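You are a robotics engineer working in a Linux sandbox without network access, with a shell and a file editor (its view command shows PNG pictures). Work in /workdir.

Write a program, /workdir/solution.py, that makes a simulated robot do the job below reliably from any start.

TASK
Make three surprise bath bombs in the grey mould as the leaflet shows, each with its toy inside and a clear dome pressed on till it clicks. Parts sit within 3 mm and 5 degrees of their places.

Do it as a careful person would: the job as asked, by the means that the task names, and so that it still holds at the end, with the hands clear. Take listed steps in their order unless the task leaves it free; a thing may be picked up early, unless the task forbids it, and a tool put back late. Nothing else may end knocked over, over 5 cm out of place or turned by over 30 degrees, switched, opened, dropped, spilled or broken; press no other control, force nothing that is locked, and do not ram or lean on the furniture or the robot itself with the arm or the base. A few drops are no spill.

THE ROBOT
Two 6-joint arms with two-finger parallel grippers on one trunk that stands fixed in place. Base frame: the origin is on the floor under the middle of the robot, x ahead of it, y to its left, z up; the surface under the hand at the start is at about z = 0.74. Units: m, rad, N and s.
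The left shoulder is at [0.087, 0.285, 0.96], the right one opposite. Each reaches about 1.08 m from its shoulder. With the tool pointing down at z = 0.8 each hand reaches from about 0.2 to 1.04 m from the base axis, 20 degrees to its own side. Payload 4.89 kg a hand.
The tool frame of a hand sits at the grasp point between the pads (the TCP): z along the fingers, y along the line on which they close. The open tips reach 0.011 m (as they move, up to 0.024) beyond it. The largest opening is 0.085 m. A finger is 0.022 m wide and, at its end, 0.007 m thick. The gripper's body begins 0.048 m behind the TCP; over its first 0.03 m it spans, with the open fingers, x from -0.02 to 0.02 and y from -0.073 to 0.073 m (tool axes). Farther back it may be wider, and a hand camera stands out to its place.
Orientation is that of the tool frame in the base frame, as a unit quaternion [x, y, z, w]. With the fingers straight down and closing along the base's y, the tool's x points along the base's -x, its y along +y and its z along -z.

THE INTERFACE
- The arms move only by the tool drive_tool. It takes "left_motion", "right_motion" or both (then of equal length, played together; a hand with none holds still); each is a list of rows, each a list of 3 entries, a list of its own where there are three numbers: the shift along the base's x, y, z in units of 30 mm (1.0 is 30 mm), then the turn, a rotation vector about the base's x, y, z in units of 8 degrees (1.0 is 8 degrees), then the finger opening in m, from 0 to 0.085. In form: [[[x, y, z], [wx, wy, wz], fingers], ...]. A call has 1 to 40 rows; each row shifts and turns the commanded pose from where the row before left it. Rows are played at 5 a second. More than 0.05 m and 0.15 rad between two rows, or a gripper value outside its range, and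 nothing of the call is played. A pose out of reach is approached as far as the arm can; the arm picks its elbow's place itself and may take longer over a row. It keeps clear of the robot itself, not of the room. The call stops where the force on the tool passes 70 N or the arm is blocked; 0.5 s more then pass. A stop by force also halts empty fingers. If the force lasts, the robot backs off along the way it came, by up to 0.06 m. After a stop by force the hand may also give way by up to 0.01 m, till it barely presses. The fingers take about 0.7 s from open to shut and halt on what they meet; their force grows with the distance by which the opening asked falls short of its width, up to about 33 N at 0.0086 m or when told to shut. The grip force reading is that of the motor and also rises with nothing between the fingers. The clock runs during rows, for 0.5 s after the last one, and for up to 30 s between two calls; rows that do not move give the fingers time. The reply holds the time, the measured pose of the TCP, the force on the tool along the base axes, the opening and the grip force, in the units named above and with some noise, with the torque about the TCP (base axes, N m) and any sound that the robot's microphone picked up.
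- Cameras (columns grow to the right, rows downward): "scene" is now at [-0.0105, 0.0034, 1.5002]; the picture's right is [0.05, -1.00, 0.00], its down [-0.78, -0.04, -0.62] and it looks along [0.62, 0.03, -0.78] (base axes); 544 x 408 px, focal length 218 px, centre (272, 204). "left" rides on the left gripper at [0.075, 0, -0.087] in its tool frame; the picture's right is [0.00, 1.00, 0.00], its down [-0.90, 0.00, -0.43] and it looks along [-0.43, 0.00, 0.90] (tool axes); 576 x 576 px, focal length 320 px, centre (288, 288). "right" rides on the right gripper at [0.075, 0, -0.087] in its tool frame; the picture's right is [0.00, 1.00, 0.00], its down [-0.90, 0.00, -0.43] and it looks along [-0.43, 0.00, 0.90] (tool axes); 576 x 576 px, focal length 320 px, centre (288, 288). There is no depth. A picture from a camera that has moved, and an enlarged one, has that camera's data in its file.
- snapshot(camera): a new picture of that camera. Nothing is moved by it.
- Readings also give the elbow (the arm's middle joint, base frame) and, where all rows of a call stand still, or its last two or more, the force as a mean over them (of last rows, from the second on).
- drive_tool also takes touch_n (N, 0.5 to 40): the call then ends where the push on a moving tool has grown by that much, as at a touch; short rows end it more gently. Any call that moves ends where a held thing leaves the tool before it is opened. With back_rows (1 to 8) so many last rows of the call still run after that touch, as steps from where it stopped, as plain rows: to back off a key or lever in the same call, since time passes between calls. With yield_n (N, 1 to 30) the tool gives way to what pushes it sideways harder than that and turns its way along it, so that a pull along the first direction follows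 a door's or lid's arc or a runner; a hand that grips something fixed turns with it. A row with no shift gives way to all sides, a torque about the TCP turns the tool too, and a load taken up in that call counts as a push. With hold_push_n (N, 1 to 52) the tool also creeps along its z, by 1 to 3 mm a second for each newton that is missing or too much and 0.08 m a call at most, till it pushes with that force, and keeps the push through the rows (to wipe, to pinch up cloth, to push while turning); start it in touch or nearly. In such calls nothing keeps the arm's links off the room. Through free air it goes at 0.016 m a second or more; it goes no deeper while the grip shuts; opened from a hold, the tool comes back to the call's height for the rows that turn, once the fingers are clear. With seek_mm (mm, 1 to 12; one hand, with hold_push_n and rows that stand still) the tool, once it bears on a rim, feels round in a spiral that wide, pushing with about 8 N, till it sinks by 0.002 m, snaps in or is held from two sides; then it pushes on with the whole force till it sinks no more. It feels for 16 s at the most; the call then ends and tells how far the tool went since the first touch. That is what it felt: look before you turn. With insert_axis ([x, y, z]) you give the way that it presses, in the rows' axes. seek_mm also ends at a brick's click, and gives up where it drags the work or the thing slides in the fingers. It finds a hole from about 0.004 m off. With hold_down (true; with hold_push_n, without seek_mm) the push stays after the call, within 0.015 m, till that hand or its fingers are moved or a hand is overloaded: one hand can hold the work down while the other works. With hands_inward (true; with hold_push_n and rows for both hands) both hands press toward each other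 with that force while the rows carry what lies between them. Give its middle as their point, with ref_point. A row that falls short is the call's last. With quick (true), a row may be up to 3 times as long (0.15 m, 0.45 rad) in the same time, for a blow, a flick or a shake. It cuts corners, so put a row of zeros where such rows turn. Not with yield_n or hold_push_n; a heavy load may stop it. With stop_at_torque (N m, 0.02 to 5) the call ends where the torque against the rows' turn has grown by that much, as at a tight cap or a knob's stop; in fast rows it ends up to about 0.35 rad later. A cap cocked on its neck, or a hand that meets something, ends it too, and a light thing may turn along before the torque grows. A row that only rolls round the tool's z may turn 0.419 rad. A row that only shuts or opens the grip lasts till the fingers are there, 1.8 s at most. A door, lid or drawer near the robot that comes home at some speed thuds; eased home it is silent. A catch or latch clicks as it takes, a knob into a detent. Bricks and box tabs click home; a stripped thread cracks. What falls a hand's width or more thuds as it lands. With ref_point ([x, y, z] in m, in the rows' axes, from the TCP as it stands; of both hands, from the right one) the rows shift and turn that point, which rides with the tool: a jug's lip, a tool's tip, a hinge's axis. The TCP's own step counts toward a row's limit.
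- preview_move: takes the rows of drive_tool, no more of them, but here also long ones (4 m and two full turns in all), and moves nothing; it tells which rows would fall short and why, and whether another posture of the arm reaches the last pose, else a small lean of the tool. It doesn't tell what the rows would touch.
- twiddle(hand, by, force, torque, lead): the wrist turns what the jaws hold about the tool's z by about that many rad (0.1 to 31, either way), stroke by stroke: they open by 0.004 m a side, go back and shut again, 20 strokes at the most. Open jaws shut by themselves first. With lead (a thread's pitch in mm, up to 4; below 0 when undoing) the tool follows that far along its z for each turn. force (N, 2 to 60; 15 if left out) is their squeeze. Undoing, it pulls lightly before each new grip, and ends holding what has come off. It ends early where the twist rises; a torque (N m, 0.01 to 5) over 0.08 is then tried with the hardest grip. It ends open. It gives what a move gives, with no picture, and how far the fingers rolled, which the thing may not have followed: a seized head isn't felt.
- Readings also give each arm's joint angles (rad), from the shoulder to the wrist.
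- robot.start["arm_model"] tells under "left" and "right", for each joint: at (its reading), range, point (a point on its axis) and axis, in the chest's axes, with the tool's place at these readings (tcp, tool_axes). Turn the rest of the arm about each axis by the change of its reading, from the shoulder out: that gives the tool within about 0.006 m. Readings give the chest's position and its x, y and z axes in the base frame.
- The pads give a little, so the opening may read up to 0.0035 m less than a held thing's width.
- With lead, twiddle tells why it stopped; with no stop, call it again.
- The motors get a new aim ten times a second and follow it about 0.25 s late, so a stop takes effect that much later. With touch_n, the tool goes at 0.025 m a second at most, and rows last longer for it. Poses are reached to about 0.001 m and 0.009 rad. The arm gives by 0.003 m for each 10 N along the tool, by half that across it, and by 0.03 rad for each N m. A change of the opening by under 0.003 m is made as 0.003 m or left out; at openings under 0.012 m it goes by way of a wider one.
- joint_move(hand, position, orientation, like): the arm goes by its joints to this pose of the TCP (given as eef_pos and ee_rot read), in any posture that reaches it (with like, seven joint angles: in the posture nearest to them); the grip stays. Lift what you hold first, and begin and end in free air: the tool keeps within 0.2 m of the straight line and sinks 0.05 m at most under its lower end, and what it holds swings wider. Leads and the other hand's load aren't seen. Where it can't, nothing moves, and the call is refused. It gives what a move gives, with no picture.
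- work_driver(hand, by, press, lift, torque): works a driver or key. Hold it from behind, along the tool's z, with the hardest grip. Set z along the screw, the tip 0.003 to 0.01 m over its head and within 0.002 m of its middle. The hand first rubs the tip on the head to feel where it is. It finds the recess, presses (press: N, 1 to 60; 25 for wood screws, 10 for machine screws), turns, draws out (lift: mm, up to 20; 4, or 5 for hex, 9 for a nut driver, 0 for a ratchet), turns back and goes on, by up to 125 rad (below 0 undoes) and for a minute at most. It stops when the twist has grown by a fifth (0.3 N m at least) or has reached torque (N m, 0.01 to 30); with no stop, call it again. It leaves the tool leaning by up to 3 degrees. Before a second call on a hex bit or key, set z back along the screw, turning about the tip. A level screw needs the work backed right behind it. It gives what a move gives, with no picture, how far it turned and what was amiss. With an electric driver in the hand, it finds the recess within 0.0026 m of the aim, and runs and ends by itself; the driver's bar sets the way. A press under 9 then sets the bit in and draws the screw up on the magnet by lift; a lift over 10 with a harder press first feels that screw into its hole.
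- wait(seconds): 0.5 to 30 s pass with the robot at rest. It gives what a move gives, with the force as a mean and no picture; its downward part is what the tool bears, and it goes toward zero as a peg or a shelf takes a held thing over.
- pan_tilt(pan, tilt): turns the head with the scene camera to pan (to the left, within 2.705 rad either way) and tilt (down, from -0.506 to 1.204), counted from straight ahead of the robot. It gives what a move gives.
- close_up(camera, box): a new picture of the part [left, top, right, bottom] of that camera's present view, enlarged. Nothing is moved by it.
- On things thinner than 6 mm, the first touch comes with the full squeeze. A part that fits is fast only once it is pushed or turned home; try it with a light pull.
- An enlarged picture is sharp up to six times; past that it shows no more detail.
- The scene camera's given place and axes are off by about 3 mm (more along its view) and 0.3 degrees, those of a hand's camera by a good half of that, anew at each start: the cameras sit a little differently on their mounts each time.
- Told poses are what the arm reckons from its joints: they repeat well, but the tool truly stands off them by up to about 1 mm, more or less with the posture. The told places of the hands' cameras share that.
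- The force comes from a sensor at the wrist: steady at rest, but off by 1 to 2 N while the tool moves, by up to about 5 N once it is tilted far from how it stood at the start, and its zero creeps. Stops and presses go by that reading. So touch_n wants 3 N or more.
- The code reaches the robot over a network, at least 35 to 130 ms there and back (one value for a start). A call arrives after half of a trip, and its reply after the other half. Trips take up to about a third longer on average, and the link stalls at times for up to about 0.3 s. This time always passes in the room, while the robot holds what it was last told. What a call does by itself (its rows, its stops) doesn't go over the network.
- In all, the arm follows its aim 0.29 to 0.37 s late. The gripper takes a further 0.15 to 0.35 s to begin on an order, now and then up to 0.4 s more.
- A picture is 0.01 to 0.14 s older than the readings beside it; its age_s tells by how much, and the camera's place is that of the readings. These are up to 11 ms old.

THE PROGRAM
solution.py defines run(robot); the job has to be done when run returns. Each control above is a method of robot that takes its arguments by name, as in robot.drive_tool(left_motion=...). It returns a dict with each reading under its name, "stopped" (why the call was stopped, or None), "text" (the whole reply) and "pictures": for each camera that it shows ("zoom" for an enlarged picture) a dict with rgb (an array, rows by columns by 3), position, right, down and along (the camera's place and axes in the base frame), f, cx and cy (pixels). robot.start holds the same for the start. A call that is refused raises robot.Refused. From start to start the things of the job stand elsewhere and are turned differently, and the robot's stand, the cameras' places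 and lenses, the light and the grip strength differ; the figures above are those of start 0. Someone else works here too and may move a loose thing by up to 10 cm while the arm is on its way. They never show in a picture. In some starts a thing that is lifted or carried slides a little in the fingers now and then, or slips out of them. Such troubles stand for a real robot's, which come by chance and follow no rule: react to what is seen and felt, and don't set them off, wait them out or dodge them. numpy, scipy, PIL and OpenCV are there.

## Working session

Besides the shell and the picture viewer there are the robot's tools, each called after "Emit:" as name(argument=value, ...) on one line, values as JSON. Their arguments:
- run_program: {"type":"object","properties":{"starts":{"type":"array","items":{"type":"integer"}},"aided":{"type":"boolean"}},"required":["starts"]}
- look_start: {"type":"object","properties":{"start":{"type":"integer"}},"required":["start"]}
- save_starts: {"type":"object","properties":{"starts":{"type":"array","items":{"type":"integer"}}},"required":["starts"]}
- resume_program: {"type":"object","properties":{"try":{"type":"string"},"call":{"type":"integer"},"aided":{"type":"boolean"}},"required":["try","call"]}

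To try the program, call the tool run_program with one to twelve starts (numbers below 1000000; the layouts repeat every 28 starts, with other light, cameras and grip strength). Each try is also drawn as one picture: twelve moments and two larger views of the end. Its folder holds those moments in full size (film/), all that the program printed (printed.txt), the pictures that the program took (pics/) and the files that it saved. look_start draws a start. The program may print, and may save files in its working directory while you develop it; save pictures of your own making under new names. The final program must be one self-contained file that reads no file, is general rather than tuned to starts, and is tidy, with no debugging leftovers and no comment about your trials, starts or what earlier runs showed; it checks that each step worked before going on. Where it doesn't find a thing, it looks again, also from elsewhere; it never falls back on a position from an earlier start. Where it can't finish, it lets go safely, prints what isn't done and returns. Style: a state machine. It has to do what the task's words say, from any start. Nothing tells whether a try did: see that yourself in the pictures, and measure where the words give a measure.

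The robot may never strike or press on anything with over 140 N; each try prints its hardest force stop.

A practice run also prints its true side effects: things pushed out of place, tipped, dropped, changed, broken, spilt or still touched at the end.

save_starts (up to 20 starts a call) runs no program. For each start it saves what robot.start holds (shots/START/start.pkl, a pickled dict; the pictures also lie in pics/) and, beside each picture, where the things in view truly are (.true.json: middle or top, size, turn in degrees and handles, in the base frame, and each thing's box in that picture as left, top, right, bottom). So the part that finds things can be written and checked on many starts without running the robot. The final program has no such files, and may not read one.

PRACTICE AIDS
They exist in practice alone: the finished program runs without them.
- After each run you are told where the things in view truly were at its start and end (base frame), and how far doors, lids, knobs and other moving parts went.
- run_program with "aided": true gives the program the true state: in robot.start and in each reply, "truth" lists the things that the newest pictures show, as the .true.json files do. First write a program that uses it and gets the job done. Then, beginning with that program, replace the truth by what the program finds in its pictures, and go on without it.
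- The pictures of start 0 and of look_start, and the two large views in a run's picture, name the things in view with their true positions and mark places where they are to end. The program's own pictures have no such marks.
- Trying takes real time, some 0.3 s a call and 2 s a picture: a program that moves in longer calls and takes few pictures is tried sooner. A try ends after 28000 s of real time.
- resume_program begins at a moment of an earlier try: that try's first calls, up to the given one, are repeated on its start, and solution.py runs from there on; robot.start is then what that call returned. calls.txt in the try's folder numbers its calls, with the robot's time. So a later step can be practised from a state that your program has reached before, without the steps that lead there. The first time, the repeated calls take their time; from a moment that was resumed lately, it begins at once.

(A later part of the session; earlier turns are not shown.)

View /tmp/a.png

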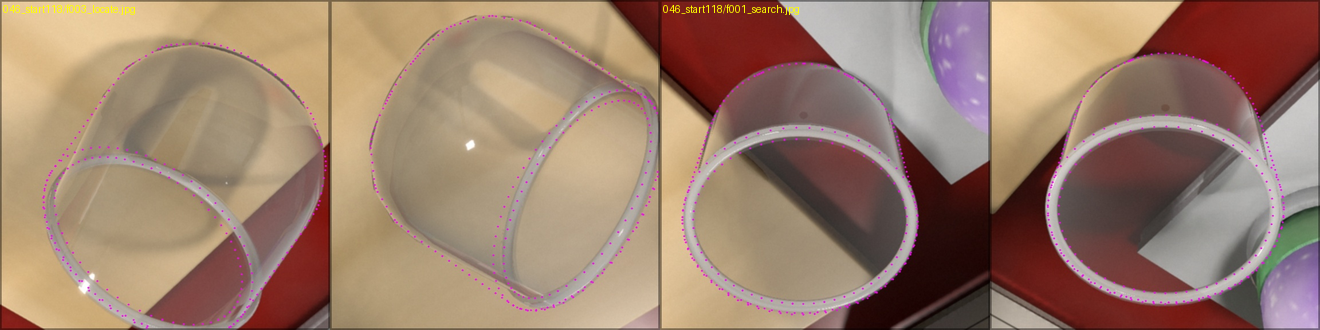

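```bash
cd /workdir; wc -l src/*; cat src/4_job.py
```

```text
  380 src/1_shapes.py
  391 src/2_vision.py
  433 src/3_hand.py
  488 src/4_job.py
 1692 total


# ---------------------------------------------------------------- the job

Step = namedtuple("Step", "hand part cup below")
Seating = namedtuple("Seating", "level lead force jam follows")

# For each kind of part: its foot's level over the table when seated, the last way that is felt
# slowly, the force that ends it, how far short of the seat a touch means that it has caught, and
# how much its seat goes by the shell below rather than by the cup.
SEATING = {LOWER: Seating(7.5, 8, 4, 3.5, 0), UPPER: Seating(31.5, 7, 5, 2.2, 1), DOME: Seating(12.7, 8, 6, 2.4, 0),
           **{shape: Seating(19.5, 11, 3, 3.0, 0.5) for shape in TOYS.values()}}
CLEAR = TABLE + 73
NUDGES = np.concatenate([np.zeros((3, 3)), circle(1.0, count=6)[0], circle(2.2, count=10)[0]])
TRIES = 7


class Job:
    """The state machine: each state is a method that returns the next one."""

    def __init__(self, robot):
        self.left, self.right = Hand(robot, "left", 1), Hand(robot, "right", -1)
        self.scene, self.steps, self.step, self.grip = None, [], None, None
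        self.failures, self.pressed, self.barred, self.missed = Counter(), set(), [], []
        self.shaken = False     # something has fallen by the mould, and may have moved what is in it

    @property
    def hand(self):
        return self.step.hand

    @property
    def part(self):
        return self.step.part

    def run(self):
        state = self.survey
        while state:
            try:
                state = state()
            except (Trouble, self.left.robot.Refused) as trouble:
                print(f"{self.part.name if self.step else 'survey'}: {trouble}")
                self.failures[self.step] += 1
                state = self.recover if self.step and self.failures[self.step] < 2 * TRIES else self.finish

    # ---- moves and looks that the states share

    def travel(self, hand, goal):
        """Goes to a pose by a way that keeps the hand and its load over everything on the table."""
        cloud, behind, step = hand.cloud(), self.scene.behind, 20.0 if hand.held else 35.0
        room = min(8, *(behind(pose(cloud)).min() for pose in (hand.pose, goal))) - 2
        stops = [hand.pose]
        for pose in [hand.pose] * 2 + hand.way(hand.pose, goal, 0.9 * step):
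            lift = max(0, CLEAR - pose(cloud)[:, 2].min())
            while lift < 150 and behind(pose(cloud) + Z * lift).min() < room:
                lift += 10
            stops.append(pose.moved(Z * lift))
        stops += [stops[-1], goal]
        hand.follow([pose for a, b in zip(stops, stops[1:]) for pose in hand.way(a, b, step)])

    def park(self, hand):
        rest = Pose((400, hand.side * 480, 1030), pointing_down(0))
        if norm(hand.pose.p - rest.p) > 20:
            self.travel(hand, rest)

    def let_go(self, opening):
        hand = self.hand
        self.part.pose, hand.held = hand.pose @ hand.held.pose, None
        hand.fingers(opening)
        hand.shift(-APPROACH * hand.pose.axis, 15)

    def screens(self, *left_out):
        """The things that may hide others from a camera."""
        things = [self.scene.mould] + [part for part in self.scene.seated if part.shape is not DOME]
        return [thing for thing in things if thing not in left_out]

    def search(self):
        """Looks over the table from one place after another till the part turns up."""
        hand, scene = self.hand, self.scene
        hand.fingers(hand.OPEN)
        self.shaken |= bool(scene.mould.distance(np.r_[hand.pose.p[:2], TABLE]) < 60)
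        x, y = np.clip(hand.pose.p[0], scene.back - 200, scene.back - 60), hand.pose.p[1]
        places = [(x, y)] + [(scene.back - back, hand.side * out) for back in (70, 170) for out in (300, 450, 100, -120)]
        for x, y in places:
            self.travel(hand, hand.viewpoint(np.array([x, y, TABLE]), 0, 10, 330))
            view = hand.snapshot()
            scene.refresh([view], barred=self.barred)
            scene.refresh([view], [part for part in scene.parts if part is not self.part], self.barred, strict=False)
            if self.part.pose:
                return
        self.barred.clear()
        self.failures[self.step] += 2
        raise Trouble("not found")

    def follow_mould(self, view, in_the_way=()):
        """Measures the mould anew; returns whether it is still about where it was."""
        mould = self.scene.mould
        screens = self.screens(mould) + list(in_the_way)
        starts = (mould.pose, slide_level(MOULD, mould.pose, view, 12, screens))
        fits = [refine(MOULD, start, [view], (3, 3, 0.01, 0.01, 0.01, 2), (4, 2.5, 2, 2), screens) for start in starts]
        pose, support = max(fits, key=lambda fit: fit.support)
        if support > 0.6:
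            self.scene.place_mould(pose)
        return support > 0.6

    def search_mould(self):
        hand, scene = self.hand, self.scene
        x, y, _ = scene.mould.centre
        for yaw, aside in ((0, 0), (60, -80), (-60, 80)):
            self.travel(hand, hand.viewpoint(np.array([x, y + aside, TABLE]), yaw, -5, 380))
            view = hand.snapshot()
            chart = Chart([view], TABLE + MOULD.TOP)
            pose = find_mould(chart, chart.CELLS[..., 0] < scene.back)
            if pose:
                scene.place_mould(pose)
                if self.follow_mould(view):
                    return
        raise Trouble("the mould is not to be seen")

    def seat(self):
        """The pose in which the part belongs."""
        place = MOULD.CUPS[self.step.cup] + Z * SEATING[self.part.shape].level
        return self.scene.mould.pose @ Pose(place, turn(Z, TOY_HEADING))

    def off_seat(self, pose):
        return pose(self.part.shape.centre) - self.seat()(self.part.shape.centre)

    def sits(self, pose):
        """Whether the part is down in its seat; a toy may stand anywhere on its shell's floor."""
        off = self.off_seat(pose)
        return abs(off[2]) < 3 and pose.tilt < 4 and norm(off[:2]) < (8 if self.part.colour in TOYS else 2.8)

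    def accept(self, pose):
        """Notes a part that sits and gives the next state; a toy may still have to be set right."""
        part, seat, off = self.part, self.seat(), self.off_seat(pose) * (1, 1, 0)
        part.pose = Pose(seat.p + off, turn(Z, pose.yaw))
        if part.colour in TOYS:
            leeway = 1 + self.failures[self.step] / TRIES
            if norm(off) > 1.3 * leeway or abs(wrap(pose.yaw - seat.yaw)) > 1.7 * leeway:
                return self.adjust
        self.scene.seated[part] = self.scene.mould.pose.inverse() @ part.pose
        return self.next_step

    # ---- states

    def survey(self):
        hands, views = (self.left, self.right), []
        for x, out in ((590, 290), (650, 200), (520, 360)):
            for hand in hands:
                hand.go(Pose((x, hand.side * out, 1090), pointing_down(0)))
                views.append(hand.snapshot())
            chart = Chart(views, TABLE + 9)
            boards = [pose for pose in (find_board(chart, views, hand.side) for hand in hands) if pose]
            if len(boards) == 2:
                back = find_leaflet_foot(Chart(views, TABLE), max(pose.p[0] for pose in boards) + BOARD.HALF[0])
                mould = find_mould(chart, chart.CELLS[..., 0] < back)
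                if mould:
                    self.scene = Scene([Thing("board", BOARD, pose=pose) for pose in boards],
                                       Thing("mould", MOULD, pose=mould), back)
                    self.list_steps()
                    self.scene.refresh(views)
                    return self.calibrate
        raise Trouble("the boards and the mould are not to be seen")

    def list_steps(self):
        lowers = [Thing(f"{row[0]} lower shell", LOWER, row[0]) for row in RECIPE]
        toys = [Thing(row[1], TOYS[row[1]], row[1]) for row in RECIPE]
        uppers = [Thing(f"{row[2]} upper shell", UPPER, row[2]) for row in RECIPE]
        domes = [Thing(f"dome for the {row[0]} cup", DOME) for row in RECIPE]
        layers = (lowers, toys, uppers, domes)
        self.scene.parts = lowers + uppers + domes + toys
        self.steps = [Step(hand, layers[level][cup], cup, tuple(layer[cup] for layer in layers[:level]))
                      for level, hand in enumerate((self.left, self.right) * 2) for cup in range(3)]

    def calibrate(self):
        """Finds each camera's true place from the pads, then looks at its side of the table again."""
        scene = self.scene
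        for hand, board in zip((self.right, self.left), scene.boards[::-1]):
            offsets = []
            for opening, yaw in ((70, 0), (50, 0), (66, 40), (54, -40), (60, 80)):
                hand.fingers(opening)
                self.travel(hand, hand.viewpoint(board.centre, yaw, 36, 190))
                picture = hand.robot.snapshot(camera=hand.name)["pictures"][hand.name]
                offset, support = camera_error(View(picture, hand.pose, None), hand.width)
                if support > 0.85:
                    offsets.append(offset)
                if len(offsets) == 2:
                    break
            hand.camera_offset = np.mean(offsets, 0) if offsets else np.zeros(3)
            hand.fingers(hand.OPEN)
            self.travel(hand, hand.viewpoint(board.centre - Y * hand.side * 60, 0, 6, 360))
            view = hand.snapshot()
            board.pose = refine(BOARD, board.pose, [view], (5, 5, 0.01, 0.01, 0.01, 3), (6, 4, 2, 2)).pose
            scene.place_mould(refine(MOULD, scene.mould.pose, [view], (5, 5, 0.01, 0.01, 0.01, 3), (7, 4, 2, 2)).pose)
            scene.refresh([view])
            if hand is self.right:
                self.park(hand)
        return self.next_step

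    def next_step(self):
        seated = self.scene.seated
        for step in self.steps:
            done = step.part in (self.pressed if step.part.shape is DOME else seated)
            if not done and self.failures[step] < TRIES and all(part in seated for part in step.below):
                if step != self.step:
                    self.barred, self.missed = [], []
                self.step = step
                self.park(self.left if step.hand is self.right else self.right)
                return self.press if step.part in seated else self.locate
        return self.finish

    def locate(self):
        """Measures the part in close-ups from two sides."""
        hand, part, scene = self.hand, self.part, self.scene
        searched = not part.pose
        if searched:
            self.search()
        hand.fingers(hand.OPEN)
        near, views = part.centre, []
        in_mould = scene.mould.distance(near) < 25
        for yaw in sorted((-40, 40), key=lambda a: abs(a - sum(hand.wrist(hand.pose)))):
            self.travel(hand, hand.viewpoint(near, yaw, 22 if in_mould and part.colour in TOYS else 36, TABLE + 192 - near[2]))
            views.append(hand.close_up((near, part.shape.radius * 1.25 + (24 if searched else 14))))
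        measure = measure_toy if part.colour in TOYS else measure_round
        pose, support = measure(part, near, views, self.screens())
        if support < 0.66:
            part.pose = None
            if searched:
                self.barred.append(near)
                self.failures[self.step] -= 0.5
                raise Trouble("what was seen is not the part")
            return self.locate
        if self.sits(pose) and part.shape is not DOME and not part.laden and not (self.shaken and part.shape is UPPER):
            return self.accept(pose)
        if pose.tilt < 3:
            pose = pose.turned(swing(pose.axis, Z), pose(part.shape.centre))
        part.pose = scene.rest(part.shape, pose, unit(sum(unit(near - view.eye) for view in views)))
        if part.shape in (LOWER, UPPER) and pose.tilt < 3 and support > 0.85 and not in_mould:
            hand.camera_offset = hand.camera_offset + Z * 0.8 * (pose.p[2] - part.pose.p[2])
            part.pose = Pose((*pose.p[:2], part.pose.p[2]), pose.R)
        for shell in [other for other in scene.seated if other.shape is LOWER and part.colour in TOYS]:
            if pose.tilt > 30 and norm(part.centre - shell.pose(Z * 19)) < 8:
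                shell.laden, part.pose = True, None
                del scene.seated[shell]
                raise Trouble(f"it lies in the {shell.name}")
        return self.review if self.shaken and not in_mould else self.approach

    def review(self):
        """Has the topmost part in each cup measured again."""
        seated, self.shaken = self.scene.seated, False
        covered = [part for step in self.steps if step.part in seated for part in step.below]
        for part in [part for part in seated if part not in covered and part.shape is not DOME]:
            del seated[part]
        return self.next_step

    def approach(self):
        """Chooses a grip, goes to stand over the part and looks whether all is still as it was."""
        hand, part, scene = self.hand, self.part, self.scene
        for _ in range(3):
            grips = (grip for _, grip in plan_grips(scene, hand, part, self.seat(), self.missed))
            self.grip = grip = next((g for g in grips if hand.can_reach(part.pose @ g.hold.pose.inverse())), None)
            if not grip:
                raise Trouble("out of reach")
            tool = part.pose @ grip.hold.pose.inverse()
            cost = room_cost(scene, hand, tool, grip.hold, grip.opening, part)
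            if cost > 45:
                raise Trouble("no room for the hand")
            self.travel(hand, tool.moved(-APPROACH * tool.axis))
            view, zoom = hand.snapshot(), hand.close_up((part.centre, part.shape.radius + 12))
            pose, support = find_again(part, zoom, self.screens())
            if support < 0.38 or norm(pose.p - part.pose.p) > 3:
                part.pose = None
                scene.refresh([view])
                raise Trouble("it has been moved")
            part.pose = pose
            scene.refresh([view], [part])
            if room_cost(scene, hand, tool, grip.hold, grip.opening, part) < cost + 4:
                break
        return self.grasp

    def take(self, hold, opening):
        """Comes down round the part and shuts the fingers on it."""
        hand, part = self.hand, self.part
        tool = part.pose @ hold.pose.inverse()
        hand.fingers(opening)
        hand.go(tool.moved(-45 * tool.axis))
        if hand.feel(tool, 5, 4)["stopped"] and norm(hand.pose.p - tool.p) > 2.5:
            raise Trouble("a finger met something")
        hand.fingers(hold.squeeze)
        if abs(hand.width - hold.width) > 2.6:
            raise Trouble("the grip missed")
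        in_hand = hand.pose.inverse() @ part.pose
        hand.held = hold._replace(pose=hold.pose.moved((in_hand.p - hold.pose.p) * (1, 0, 1)))

    def grasp(self):
        self.missed.append(self.grip.hold)
        self.take(self.grip.hold, self.grip.opening)
        self.missed.pop()
        self.part.pose = None
        self.hand.shift(Z * 25, 6)
        return self.put_down if self.grip.put_down or self.shaken else self.aim

    def put_down(self):
        """Sets the held part down on a free place, from where it is taken afresh."""
        hand, hold = self.hand, self.hand.held
        rest, opening = self.grip.put_down or Pose(), round(hold.width) + 12
        options = plan_put_down(self.scene, hand, self.part, hold, opening, rest)
        tool = next((tool for cost, tool in options if cost < 45 and hand.can_reach(tool)), None)
        if not tool:
            raise Trouble("no place to set it down")
        self.travel(hand, tool.moved(Z * 30))
        if not hand.feel(tool.moved(Z * 5), 4, 4)["stopped"]:
            hand.feel(tool.moved(-Z * 2), 3, 0.7)
        self.let_go(opening)
        self.part.laden &= rest.tilt < 90
        self.failures[self.step] += 0.5
        return self.next_step

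    def aim(self):
        """Carries the part to its cup and measures both, the one in the hand and what lies below."""
        hand, part, scene, below = self.hand, self.part, self.scene, self.step.below
        for looked_round in (False, True):
            spin, opening, tool = plan_seating(scene, hand, part, self.seat(), below)
            hover = tool.moved(-30 * unit(tool.R[:, 0] * (1, 1, 0)))
            self.travel(hand, hover.moved(Z * (CLEAR - hover(hand.cloud())[:, 2].min())))
            load = Thing(part.name, part.shape, pose=hand.pose @ hand.held.pose)
            in_the_way = [load] if part.shape is not DOME else []
            if self.follow_mould(hand.snapshot(), in_the_way):
                break
            if looked_round:
                raise Trouble("the mould cannot be made out")
            self.search_mould()
        seat = self.seat()
        view = hand.close_up((load.centre, part.shape.radius + 9), (seat(Z * 8), 30))
        self.measure_load(view)
        aside = np.zeros(3)
        for base in below[-1:] if part.shape is DOME else below[::-1]:
            screens = self.screens(base) + in_the_way
            pose, support = find_again(base, view, screens)
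            if support < 0.4 or colour_share(base, pose, [view], screens) < 0.3:
                del scene.seated[base]
                raise Trouble(f"the {base.name} is not in its place")
            trust = np.clip((support - 0.5) * 2.5, 0, 0.8)
            aside = (trust * pose.p + (1 - trust) * base.pose.p - seat.p) * (1, 1, 0)
        tool = seat @ Pose(R=turn(Z, spin)) @ hand.held.pose.inverse()
        return lambda: self.set_in(tool, aside, opening)

    def measure_load(self, view):
        """Corrects where the part sits between the pads."""
        hand, shape = self.hand, self.part.shape
        expected, best = hand.pose @ hand.held.pose, Fit(None, 0.0)
        fine = (1.8, 1.8) if shape is DOME else (1, 0.6, 0.6)      # a dome gives in the grip
        for sink, tip in product((0, 5, 10), (0, 20, -20)):
            start = expected.turned(turn(hand.pose.R[:, 1], tip), hand.pose(Z * 15)).moved(sink * hand.pose.axis)
            start = slide_onto(shape, start, [view], 6)
            fit = refine(shape, start, [view], (4, 2, 4, 4, 12, 5), (2.5, 1.8, *fine), frame=hand.pose.R)
            if fit.support > best.support + 0.02:
                best = fit
            if best.support > 0.85:
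                break
        if best.support < 0.55:
            raise Trouble("it cannot be made out in the hand")
        if abs((best.pose.p - expected.p) @ hand.pose.axis) < 2.2 and angle_between(best.pose.axis, expected.axis) < 6:
            best = refine(shape, best.pose, [view], (2, 1, 0.25, 1, 1.5, 2), fine, frame=hand.pose.R, anchor=expected)
        hand.held = hand.held._replace(pose=hand.pose.inverse() @ best.pose)
        if angle_between(best.pose.axis, expected.axis) > 25:
            raise Trouble("it has tipped in the hand")

    def set_in(self, tool, aside, opening):
        """Lowers the part into its seat by feel; where it catches, a little twisted or to one side.

        The shell below lies so much aside of the cup's middle. The part comes down in line with that
        shell, lest it be brushed and tipped, and ends as far aside as its kind of seat asks.
        """
        hand, part = self.hand, self.part
        seating, beyond, shorts = SEATING[part.shape], 1.5, []
        if part.colour in TOYS:
            lip = self.step.below[0].pose.p[2] + LOWER.height
            tips = tool(gripper(round(hand.width)).cloud)[:, 2].min()
            tool, beyond = tool.moved(Z * max(0, lip + 1 - tips)), 0
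        hand.go(Pose((*(tool.p + aside)[:2], hand.pose.p[2]), tool.R), 20)
        hand.clicked = False
        for count, nudge in enumerate(NUDGES):
            twist = ((12.5 * count + 15) % 30 - 15) * (part.colour not in TOYS)
            tried = tool.turned(turn(Z, twist), self.seat().p).moved(nudge)
            entry, goal = tried.moved(aside), tried.moved(aside * seating.follows)
            if not hand.feel(entry.moved(Z * seating.lead), 6, 4)["stopped"]:
                way = [goal.moved(Z * height) for height in np.arange(seating.lead, -beyond - 0.35, -0.7)]
                hand.drive(way[:1] + way, touch_n=seating.force)
            shorts.append(hand.pose.p[2] - goal.p[2])
            if shorts[-1] < np.clip(np.median(shorts) - 1.8, seating.jam, seating.jam + 1.5):
                self.let_go(opening)
                return self.check
            hand.go(Pose((*hand.pose.p[:2], max(hand.pose.p[2] + 3, goal.p[2] + seating.lead)), goal.R))
        raise Trouble("it does not go in")

    def check(self):
        """Looks whether the part sits as it should; one that does not is set right or taken again."""
        hand, part = self.hand, self.part
        centre, is_toy = self.seat()(part.shape.centre), part.colour in TOYS
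        hand.fingers(hand.OPEN)
        self.travel(hand, hand.viewpoint(centre, sum(hand.wrist(hand.pose)), 10 if is_toy else 30, TABLE + 195 - centre[2]))
        if not self.follow_mould(hand.snapshot(), [part] * (part.shape is not DOME)):
            self.search_mould()
            raise Trouble("the mould has been moved")
        seat, best = self.seat(), Fit(None, -1.0)
        centre = seat(part.shape.centre)
        view = hand.close_up((centre, part.shape.radius + 14))
        for yaw in (0, 12, -12) if is_toy else (0,):
            start = slide_level(part.shape, seat.turned(turn(Z, yaw), centre), view, 7, self.screens())
            fit = refine(part.shape, start, [view], (2, 2, 1.5 if part.shape is DOME else 0.3, 4, 4, 8),
                         screens=self.screens())
            best = max(best, fit, key=lambda fit: fit.support)
            if best.support > 0.85:
                break
        if part.shape is DOME and best.support < 0.75:
            return self.accept(seat)        # it was felt to go down, and the press will tell
        if best.support < 0.6 or not self.sits(best.pose):
            raise Trouble("it does not sit right")
        return self.accept(best.pose)

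    def adjust(self):
        """Takes a toy in its shell by the head and sets it in the middle, facing the right way."""
        hand, seat = self.hand, self.seat()
        self.failures[self.step] += 0.5
        if self.failures[self.step] > TRIES:
            raise Trouble("it will not stay in the middle")
        hold = min(head_holds(self.part.shape), key=lambda hold: sum(
            posture_cost(hand, pose @ hold.pose.inverse()) for pose in (self.part.pose, seat)))
        self.grip = Grip(hold, 32, None)
        self.travel(hand, (self.part.pose @ hold.pose.inverse()).moved(Z * APPROACH))
        self.take(hold, 32)
        tool = seat @ hand.held.pose.inverse()
        hand.shift(Z * 2.5, 1.5)
        hand.go(tool.moved(Z * 2.5), 1.5)
        hand.feel(tool, 3, 0.7)
        self.let_go(26)
        return self.check

    def press(self):
        """Pushes on the dome's top with shut fingers till it clicks."""
        hand, part = self.hand, self.part
        hand.fingers(0)
        top = Pose(part.pose.p + Z * (DOME.height + tip_reach(0)), pointing_down(sum(hand.wrist(hand.pose))))
        self.travel(hand, top.moved(Z * 16))
        for force in (24, 32, 40):
            hand.go(top.moved(Z * 4))
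            hand.feel(top.moved(-Z * 18), force, 0.8)
            hand.drive([top.moved(Z * 16)])
            if hand.clicked:
                self.pressed.add(part)
                return self.next_step
        del self.scene.seated[part]
        raise Trouble("no click")

    def recover(self):
        """Gets the hand free and empty again after a trouble."""
        hand = self.hand
        if hand.held:
            return self.put_down
        if hand.asked < hand.width - 1:
            hand.fingers(min(hand.OPEN, round(hand.width) + 12))
        if hand.pose(hand.cloud())[:, 2].min() < CLEAR - 10:
            for way in (-hand.pose.axis, Z, unit(X + Z)):
                if not hand.drive(hand.way(hand.pose, hand.pose.moved(APPROACH * way), 15))["stopped"]:
                    break
        return self.next_step

    def finish(self):
        for hand in (self.left, self.right):
            try:
                if hand.held:
                    hand.feel(hand.pose.moved(-Z * 150), 4, 4)
                    self.let_go(hand.OPEN)
                if self.scene:
                    self.park(hand)
            except (Trouble, hand.robot.Refused) as trouble:
                print(f"{hand.name} hand: {trouble}")
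        seated = self.scene.seated if self.scene else {}
        missing = [step.part.name for step in self.steps
                   if step.part not in (self.pressed if step.part.shape is DOME else seated)]
        if self.steps and not missing:
            print("All three bath bombs are made.")
        else:
            print("Not done:", ", ".join(missing) or "everything")


def run(robot):
    Job(robot).run()
```

```bash
cd /workdir; cat src/3_hand.py
```

```text
# ---------------------------------------------------------------- hands

APPROACH, MOST_LEAN = 55.0, 62.0


class Trouble(Exception):
    """A move or a check did not go as it should."""


def pointing_down(yaw):
    """The tool's rotation with the fingers down; at yaw 0 the camera is on the robot's side."""
    return turn(Z, yaw) @ np.diag([-1.0, 1.0, -1.0])


class Hand:
    """One arm with its gripper and camera."""

    CAMERA = np.array([75.0, 0.0, -87.0])
    OPEN, WRIST, REACH = 85, 242, 820

    def __init__(self, robot, name, side):
        self.robot, self.name, self.side = robot, name, side
        model = robot.start["arm_model"][name]
        self.base = np.add(model["point"][0], robot.start["chest position"]) * 1000
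        self.elbow_out = abs(np.subtract(model["tcp"], model["point"][0]) @ model["axis"][1]) * 1000
        self.camera_offset = np.zeros(3)
        self.asked, self.held, self.clicked = self.OPEN, None, False
        self.read(robot.start)
        self.lens = View(robot.start["pictures"][name], self.pose, self.width)
        self.gains = white_balance(self.lens)

    def read(self, reply):
        self.pose = Pose(np.array(reply[self.name + "_eef_pos"]) * 1000,
                         Rotation.from_quat(reply[self.name + "_ee_rot"]).as_matrix())
        self.width = reply[self.name + "_width"] * 1000
        sounds = [line for line in reply["text"].splitlines() if line.startswith("heard")]
        self.clicked |= any("snap" in line or "click" in line for line in sounds)

    def wrist(self, pose):
        """The arm's bearing and the roll of its last joint at a tool pose."""
        out = (pose.p - self.WRIST * pose.axis - self.base)[:2]
        bearing = np.degrees(np.arctan2(out[1], out[0]) + self.side * np.arcsin(min(1, self.elbow_out / norm(out))))
        ahead = np.cross(pose.axis, turn(Z, bearing) @ Y)
        return bearing, np.degrees(np.arctan2(np.cross(ahead, pose.R[:, 0]) @ pose.axis, -ahead @ pose.R[:, 0]))

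    def wrist_joints(self, pose):
        """Where the wrist's last two bends lie at a tool pose."""
        ahead = unit(np.cross(pose.axis, turn(Z, self.wrist(pose)[0]) @ Y))
        return pose.p - self.WRIST * pose.axis - np.outer((0, 100), ahead)

    def spare_reach(self, pose):
        """By how much the upper arm and forearm could still stretch at a tool pose."""
        span = norm(self.wrist_joints(pose)[1] - self.base)
        return self.REACH - np.sqrt(max(0, span ** 2 - self.elbow_out ** 2))

    def way(self, start, goal, step=35.0):
        """Poses on the straight way to a goal, rolling the way round that the wrist allows."""
        ends = []
        for pose in (start, goal):
            lean, about = swing(-Z, pose.axis), sum(self.wrist(pose))
            yaw = Pose(R=lean.T @ pose.R @ pointing_down(0)).yaw
            ends.append(np.r_[pose.p, turn_vector(lean), about + wrap(yaw - about)])
        change = ends[1] - ends[0]
        count = int(max(norm(change[:3]) / step, (norm(change[3:6]) + abs(change[6])) / 7.5)) + 1
        return [Pose(v[:3], turn(v[3:6], norm(v[3:6])) @ pointing_down(v[6]))
                for v in np.linspace(*ends, count + 1)[1:]]

    def rows(self, poses):
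        return [[list((b.p - a.p) / 30), list(turn_vector(b.R @ a.R.T) / 8), self.asked / 1000]
                for a, b in zip([self.pose] + poses, poses)]

    def can_reach(self, pose):
        """Whether the arm can get to a pose, and from there back along the fingers and up."""
        back = pose.moved(-(APPROACH + 10) * pose.axis)
        rows = self.rows(self.way(self.pose, back)[::3] + [pose, back, back.moved(Z * 60)])
        try:
            return "fall short" not in self.robot.preview_move(**{self.name + "_motion": rows})["text"]
        except self.robot.Refused:
            return False

    def drive(self, poses, **options):
        """Plays the poses and returns the last reply; a lost load is a trouble."""
        poses = poses + poses[-1:]
        while poses:
            batch, poses = poses[:40], poses[40:]
            reply = self.robot.drive_tool(**{self.name + "_motion": self.rows(batch)}, **options)
            self.read(reply)
            if self.held and self.width < self.asked + 1:
                self.held = None
                raise Trouble("it slipped out")
            if reply["stopped"]:
                break
        return reply

    def follow(self, poses):
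        """Goes through free air."""
        stopped = self.drive(poses)["stopped"]
        if not stopped and norm(self.pose.p - poses[-1].p) > 3:
            stopped = self.drive(self.way(self.pose, poses[-1]))["stopped"]
        if stopped or norm(self.pose.p - poses[-1].p) > 6:
            raise Trouble("the hand was held up")

    def go(self, goal, step=35.0):
        self.follow(self.way(self.pose, goal, step))

    def shift(self, by, step=10.0):
        self.go(self.pose.moved(by), step)

    def feel(self, goal, force, step):
        """Goes toward a goal till it touches; returns the reply."""
        return self.drive(self.way(self.pose, goal, step), touch_n=force)

    def fingers(self, opening):
        if opening != self.asked:
            self.asked = opening
            self.drive([self.pose] * 3)

    def cloud(self):
        """Points on the hand and on what it holds, in the tool frame."""
        points = gripper(round(self.width)).cloud
        return np.concatenate([points, self.held.pose(self.held.shape.cloud)]) if self.held else points

    def viewpoint(self, point, yaw, slant, height):
        """The tool pose whose camera is so high over a point and sees it at that slant."""
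        R = pointing_down(yaw)
        return Pose(point + height * (Z + R[:, 0] * np.tan(np.radians(slant))) - R @ self.CAMERA, R)

    def snapshot(self):
        picture = self.robot.snapshot(camera=self.name)["pictures"][self.name]
        return View(picture, self.pose, self.width, self.camera_offset, self.gains)

    def close_up(self, *balls):
        """An enlarged view that holds the given (centre, radius) balls."""
        points = np.concatenate([centre + radius * np.r_[np.eye(3), -np.eye(3)] for centre, radius in balls])
        pixels = self.lens.project(self.lens.tool(self.pose.local(points)))
        half = np.clip(np.ptp(pixels, axis=0).max() / 2, 24, self.lens.size.min() / 2)
        middle = np.clip((pixels.min(0) + pixels.max(0)) / 2, half, self.lens.size - half)
        box = [float(v) for v in np.clip(np.r_[middle - half, middle + half], 0, np.tile(self.lens.size, 2))]
        picture = self.robot.close_up(camera=self.name, box=box)["pictures"]["zoom"]
        return View(picture, self.pose, self.width, self.camera_offset, self.gains)


class Hold(namedtuple("Hold", "shape pose width")):
    """A shape between the pads: its pose in the tool frame and its width there."""

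    @property
    def squeeze(self):
        """The opening that grips it firmly."""
        return {LOWER: 44, UPPER: 44, DOME: 51}.get(self.shape, 6)


# ---------------------------------------------------------------- the table

class Scene:
    """What is known of the table: where things are, and how much room there is between them."""

    DEPTH = 275     # from the leaflet's foot to the table's front edge
    CLUTTER = [((10, -900, 0), (900, -520, 80)),        # tray, from the middle of the leaflet's foot
               ((4, 350, 0), (900, 900, 25)),           # scale
               ((150, -900, 0), (900, 900, 150))]       # the row at the back

    def __init__(self, boards, mould, leaflet_foot):
        self.boards, self.mould, self.back = boards, mould, leaflet_foot
        self.parts, self.seated = [], {}
        cells = np.insert(Chart.CELLS, 2, TABLE + 20, -1)
        self.open_table = (self.behind(cells) > 5) & (cells[..., 0] > self.back - self.DEPTH - 15)

    def others(self, *left_out):
        return [part for part in self.parts if part.pose and part not in left_out]

    def place_mould(self, pose):
        self.mould.pose = pose
        for part, in_mould in self.seated.items():
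            part.pose = pose @ in_mould

    def ground(self, points):
        """The distance from the table, the boards and the mould."""
        table = box_distance(points, (self.back - self.DEPTH, -2000, 0), (2000, 2000, TABLE))
        return np.min([table] + [thing.distance(points) for thing in self.boards + [self.mould]], 0)

    def height(self, x, y):
        """The level of the table, board or mould at a place."""
        return max(TABLE, TABLE + 20 - self.ground(np.array([x, y, TABLE + 20])) // 0.5 * 0.5)

    def behind(self, points):
        """The distance from the leaning leaflet and the things that stand beside it."""
        points = points - (self.back, np.mean([board.pose.p[1] for board in self.boards]), TABLE)
        leaflet = np.maximum(points @ (-0.81, 0, 0.58), np.abs(points[..., 1]) - 222)
        jug = np.maximum(box_distance(points, (77, -440, 0), (77, -386, 900)) - 61, points[..., 2] - 147)
        return np.min([leaflet, jug] + [box_distance(points, *box) for box in self.CLUTTER], 0)

    def crowding(self, points, *left_out):
        """A cost that grows as the points come near anything; from 20 on they would strike it."""
        low = points[points[:, 2] < TABLE + 90]
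        gap = self.behind(points).min()
        cost = max(0, 8 - gap) * 0.8 + max(0, -gap) * 2
        if len(low):
            gap = self.ground(low).min()
            cost += max(0, 2 - gap) + max(0, 0.7 - gap) * 30
            for part in self.others(*left_out):
                near = low[norm(low - part.centre) < 55]
                gap = part.distance(near).min() if len(near) else np.inf
                cost += max(0, 9 - gap) * 0.5 + max(0, 2.5 - gap) * 4
        return cost

    def rest(self, shape, pose, sight):
        """Moves a measured pose along the line of sight till the shape lies on what is under it."""
        gap = self.ground(pose(shape.cloud)).min()
        lies_flat = pose.tilt < 3 or isinstance(shape, Toy)
        return pose.moved(sight * gap / -sight[2]) if lies_flat and abs(gap) < 3.5 else pose

    def refresh(self, views, left_out=(), barred=(), strict=True):
        """Finds anew the loose parts that are not where they were, or were not found yet.

        Unless strict, it also takes domes that have tipped over, and spots that may be something else.
        """
        chart = Chart(views, TABLE + 18)
        loose = [part for part in self.parts if part not in self.seated and part not in left_out]
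        scores = {}
        for part in loose:
            if part.colour in scores:
                continue
            if part.shape is DOME:
                scores[None] = Chart(views, TABLE + 7).rims(27.4)
                if not strict:
                    scores[None] = np.maximum(scores[None], Chart(views, TABLE + 42).rims(27.4, (0.2, 0.4)))
            else:
                scores[part.colour] = chart.blobs(part.colour, *((7, 16) if part.colour in TOYS else (20, 30)))
        seen = chart.mean_in_ring(chart.seen, 0, 30)
        for part in loose:
            if part.pose:
                around = norm(chart.CELLS - part.centre[:2]) < 14
                if around.any() and seen[around].min() > 0.97 and scores[part.colour][around].max() < self.least(part):
                    part.pose = None
        for part in loose:
            if not part.pose:
                free = self.open_table.copy()
                for other in self.others():
                    if other.colour == part.colour or (strict and other.colour in LOOK_ALIKES.get(part.colour, ())):
                        free &= norm(chart.CELLS - other.centre[:2]) > other.shape.radius + 0.6 * part.shape.radius
                if strict and part.colour in ("white", "frog", None):
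                    free &= self.mould.distance(np.insert(chart.CELLS, 2, TABLE, -1)) > 8
                for place in barred:
                    free &= norm(chart.CELLS - place[:2]) > 20
                for _, (x, y) in chart.peaks(scores[part.colour] * free, self.least(part), 30, 1):
                    part.pose = Pose((x, y, self.height(x, y)))

    @staticmethod
    def least(part):
        """The score from which a part counts as seen."""
        return 0.68 if part.shape is DOME else 0.55 if part.colour == "white" else 0.4


# ---------------------------------------------------------------- grips

Grip = namedtuple("Grip", "hold opening put_down")

# For each shape: the heights and half the breadth of the wall that the pads take, the heights of the
# fingertips and the leans for setting it in, and the tilt from which it still falls upright.
Walls = namedtuple("Walls", "band breadth tips leans rights")
WALLS = {LOWER: Walls((15, 24), 7, (13,), (0, 15, 30), 70), UPPER: Walls((0, 9), 7, (2.5,), (0, 12), 58),
         DOME: Walls((10, 28), 7, (12,), (0, 15, 30), 30),
         **{shape: Walls((0, 13), 3, (8, 9.5), (0,), 28) for shape in TOYS.values()}}
WIDTHS = {LOWER: 47.7, UPPER: 48, DOME: 55}


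def cheapest(options, further_cost):
    """Yields (cost, option) pairs from the best on, working out the dear further cost only where it matters."""
    queue = sorted((cost, i, False) for i, (cost, _) in enumerate(options))
    while queue:
        cost, i, complete = heappop(queue)
        if complete:
            yield cost, options[i][1]
        else:
            heappush(queue, (cost + further_cost(options[i][1]), i, True))


def hold_with_tips_at(shape, R, tips, width):
    """The hold in which the tool has rotation R and its fingertips at a point, in the shape's frame."""
    return Hold(shape, Pose(tips - R[:, 2] * tip_reach(width), R).inverse(), width)


def lean_cost(tool):
    return (angle_between(tool.axis, -Z) / 25) ** 2


def posture_cost(hand, tool):
    """Grows as the tool leans, the wrist rolls, and the arm stretches or, behind a leaning tool, folds."""
    roll, spare, lean = abs(hand.wrist(tool)[1]), hand.spare_reach(tool), lean_cost(tool)
    return lean * max(1, (spare - 400) / 40) + roll / 120 + max(0, roll - 150) * 2 + max(0, 35 - spare) * 2


def room_cost(scene, hand, tool, hold, opening, *left_out):
    """The cost of crowding for a hand that comes in open and then shuts, or the reverse."""
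    wide, shut = gripper(opening).cloud, gripper(round(hold.width)).cloud
    points = [shut, wide, wide - Z * APPROACH] + [wide[wide[:, 2] > -45] - Z * back for back in (15, 30, 45)]
    joints = hand.wrist_joints(tool)
    gap = min(scene.ground(joints).min() - 40, scene.behind(joints).min()) - 65
    return scene.crowding(tool(np.concatenate(points)), *left_out) + max(0, -gap)


def closings(shape):
    """For each way of closing on a shape: the tool's yaw in its frame, its width, and a cost for being less sure."""
    if shape in WIDTHS:
        return [(spin, WIDTHS[shape], 0) for spin in range(0, 360, 15)]
    return [(spin + half_turn, width, cost) for half_turn in (0, 180)
            for spin, width, cost in ((0, 16.2, 0), (36.4, 18.8, 8), (90, 23.0, 1.5), (143.6, 18.8, 8))]


def head_holds(shape):
    """Holds across a toy's head, which stands out of the shell that it sits in."""
    return [hold_with_tips_at(shape, pointing_down(spin), Z * 16.5, 14.0) for spin in (0, 180)]


def seating_grips(shape):
    """Grips from above with which a part can go straight into its seat, with their costs."""
    walls = WALLS[shape]
    leans = {side * lean for lean in walls.leans for side in (1, -1)}
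    for (spin, width, risk), height, lean, (margin, cost) in product(
            closings(shape), walls.tips, leans, ((14, 0), (8, 1.5))):
        tips = Z * (height + 11 * abs(np.sin(np.radians(lean))))
        hold = hold_with_tips_at(shape, pointing_down(spin) @ turn(Y, lean), tips, width)
        yield risk + cost + abs(lean) / 3 + height - walls.tips[0], Grip(hold, round(width) + margin, None)
    if shape not in WIDTHS:
        yield from ((12, Grip(hold, 26, None)) for hold in head_holds(shape))


def rests(part, along):
    """Which way of the part may be up when it is set down, and at what cost.

    It is let go upright or about to fall upright, else on its side, else as it lies now;
    a shell with a toy in it is tipped till that falls out.
    """
    rights = WALLS[part.shape].rights
    tilts = [(share * rights, 4 * share ** 2) for share in (0, 0.5, -0.5, 1, -1)]
    if part.pose.tilt > 100 and rights < 45:
        tilts += [(90, 14), (-90, 14)]
    if part.laden:
        tilts = [(120, 0), (-120, 0)]
    ups = [(turn(np.cross(Z, along), tilt) @ Z, cost) for tilt, cost in tilts]
    return ups + [(part.pose.R[2], 30)] * (part.pose.tilt > 45)


def turning_grips(scene, part):
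    """Slanted grips for setting a part down again, better placed than it is now, with their costs."""
    shape, walls, is_toy = part.shape, WALLS[part.shape], part.colour in TOYS
    wall = np.array(list(product(np.linspace(-walls.breadth, walls.breadth, 8), np.linspace(*walls.band, 8))))
    shifts = np.array(list(product(range(-8, 9, 2), (0,), range(-6, 11))))
    for (spin, width, risk), slant in product(closings(shape), range(-165, 181, 15)):
        R, along = pointing_down(spin) @ turn(Y, slant), turn(Z, spin) @ X
        if angle_between(part.pose.R @ R[:, 2], -Z) > MOST_LEAN or abs(part.pose.R[2] @ R[:, 1]) > 0.6:
            continue
        tips = Z * np.mean(walls.band) + shifts @ R.T
        fingers = product((-11, 11), np.outer((1, -1), (width / 2, width / 2 + 13)).ravel(), (0, -6, -12, -18))
        corners = tips[:, None] + np.array(list(fingers)) @ R.T
        on_pad = (wall @ [along, Z] - tips[:, None]) @ R
        share = np.mean((np.abs(on_pad[..., 0]) < 10) & (on_pad[..., 2] < -0.5), 1) - norm(shifts) / 500
        share *= scene.ground(part.pose(corners)).min(1) > 2
        for up, cost in rests(part, along):
            floor, level = (shape.cloud @ up).min(), swing(up, Z)
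            shares = share * ((corners @ up).min(1) > floor + (0 if is_toy else 2))
            if shares.max() > 0.2 and angle_between(R[:, 2], -up) < MOST_LEAN + 1:
                hold = hold_with_tips_at(shape, R, tips[shares.argmax()], width)
                rest = Pose(-(level @ shape.centre) * (1, 1, 0) - floor * Z, level)
                tool, points = rest @ hold.pose.inverse(), gripper(round(width)).cloud
                cost += 8 + (24 if is_toy else 8) * (1 - shares.max()) + risk + lean_cost(tool)
                if tool(points[points[:, 2] < -50])[:, 2].min() > 10:
                    yield cost, Grip(hold, round(width) + 12, rest)


def plucking_grips(part):
    """Grips from above on a part however it lies, only to set it down where there is more room."""
    points = part.pose(part.shape.cloud)
    rest = Pose(part.pose.p - (*part.centre[:2], points[:, 2].min()), part.pose.R)
    for yaw, lean, height in product(range(0, 360, 15), range(-30, 31, 15), (-4, -1, 2)):
        R = pointing_down(yaw) @ turn(Y, lean)
        span = (points - part.centre) @ R[:, 1]
        tips = part.centre + R[:, 1] * (span.max() + span.min()) / 2 + Z * height
        width = np.ptp(span)
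        hold = hold_with_tips_at(part.shape, part.pose.R.T @ R, part.pose.local(tips), width)
        yield 35 + height + 10 * width / part.shape.radius, Grip(hold, round(width) + 9, rest)


def plan_grips(scene, hand, part, seat, missed):
    """The best ways of taking hold of a part, as (cost, grip); holds like those that missed cost more."""
    def ranked(grips):
        options = []
        for cost, grip in grips:
            tool = part.pose @ grip.hold.pose.inverse()
            cost += posture_cost(hand, tool) + 3 * max(0, angle_between(tool.axis, -Z) - MOST_LEAN)
            options.append((cost + 5 * sum(np.trace(hold.pose.R.T @ grip.hold.pose.R) > 2.9 for hold in missed), grip))
        return cheapest(options, lambda grip: room_cost(
            scene, hand, part.pose @ grip.hold.pose.inverse(), grip.hold, grip.opening, part))

    grips = [(cost + (part.colour in TOYS) * posture_cost(hand, seat @ grip.hold.pose.inverse()), grip)
             for cost, grip in seating_grips(part.shape)]
    if part.laden or next(ranked(grips))[0] > 8:
        grips = [*grips * (not part.laden), *turning_grips(scene, part), *plucking_grips(part)]
    return islice(ranked(grips), 30)


def free_spots(scene, part, near):
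    """Level places with room round them where a part may be set down, with their costs."""
    ring = np.concatenate([circle(r, count=16)[0] for r in (15, 30)])
    for x, y in product(scene.back - np.arange(60, 221, 20), np.arange(-480, 481, 30)):
        spot = np.array([x, y, scene.height(x, y)])
        gaps = scene.ground(spot + ring + Z * 3)
        room = min([60] + [norm(spot[:2] - other.centre[:2]) - other.shape.radius for other in scene.others(part)])
        if np.ptp(gaps) < 1 and spot[2] < TABLE + 9 and room > part.shape.radius + 16:
            yield norm(spot - near) / 120 + (60 - room) / 15 + 3 * (x < scene.back - 200), spot


def plan_put_down(scene, hand, part, hold, opening, rest):
    """The best tool poses for setting a held part down as in the pose rest, its top toward the robot if it lies."""
    points = gripper(round(hold.width)).cloud
    options, tips = [], points[points[:, 2] > 0]
    for (cost, spot), yaw in product(free_spots(scene, part, hand.pose.p), range(0, 360, 30)):
        lying = Pose(spot, turn(Z, yaw)) @ rest
        tool = lying @ hold.pose.inverse()
        tool = tool.moved(Z * max(0, spot[2] + 1.5 - tool(tips)[:, 2].min()))
        options.append((cost + 6 * lying.axis[0] * (rest.tilt > 80) + posture_cost(hand, tool), tool))
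    return islice(cheapest(options, lambda tool: room_cost(scene, hand, tool, hold, opening, part)), 60)


def plan_seating(scene, hand, part, seat, below):
    """The turn about its axis, the opening and the tool pose for letting the held part go in its seat."""
    hold, options = hand.held, []
    for spin, (margin, cost) in product(range(0, 360, 15) if part.shape in WIDTHS else (0,), ((12, 0), (7, 1.5))):
        tool = seat @ Pose(R=turn(Z, spin)) @ hold.pose.inverse()
        options.append((cost + posture_cost(hand, tool), (spin, round(hold.width) + margin, tool)))
    return next(cheapest(options, lambda o: room_cost(scene, hand, o[2], hold, o[1], part, *below)))[1]
```

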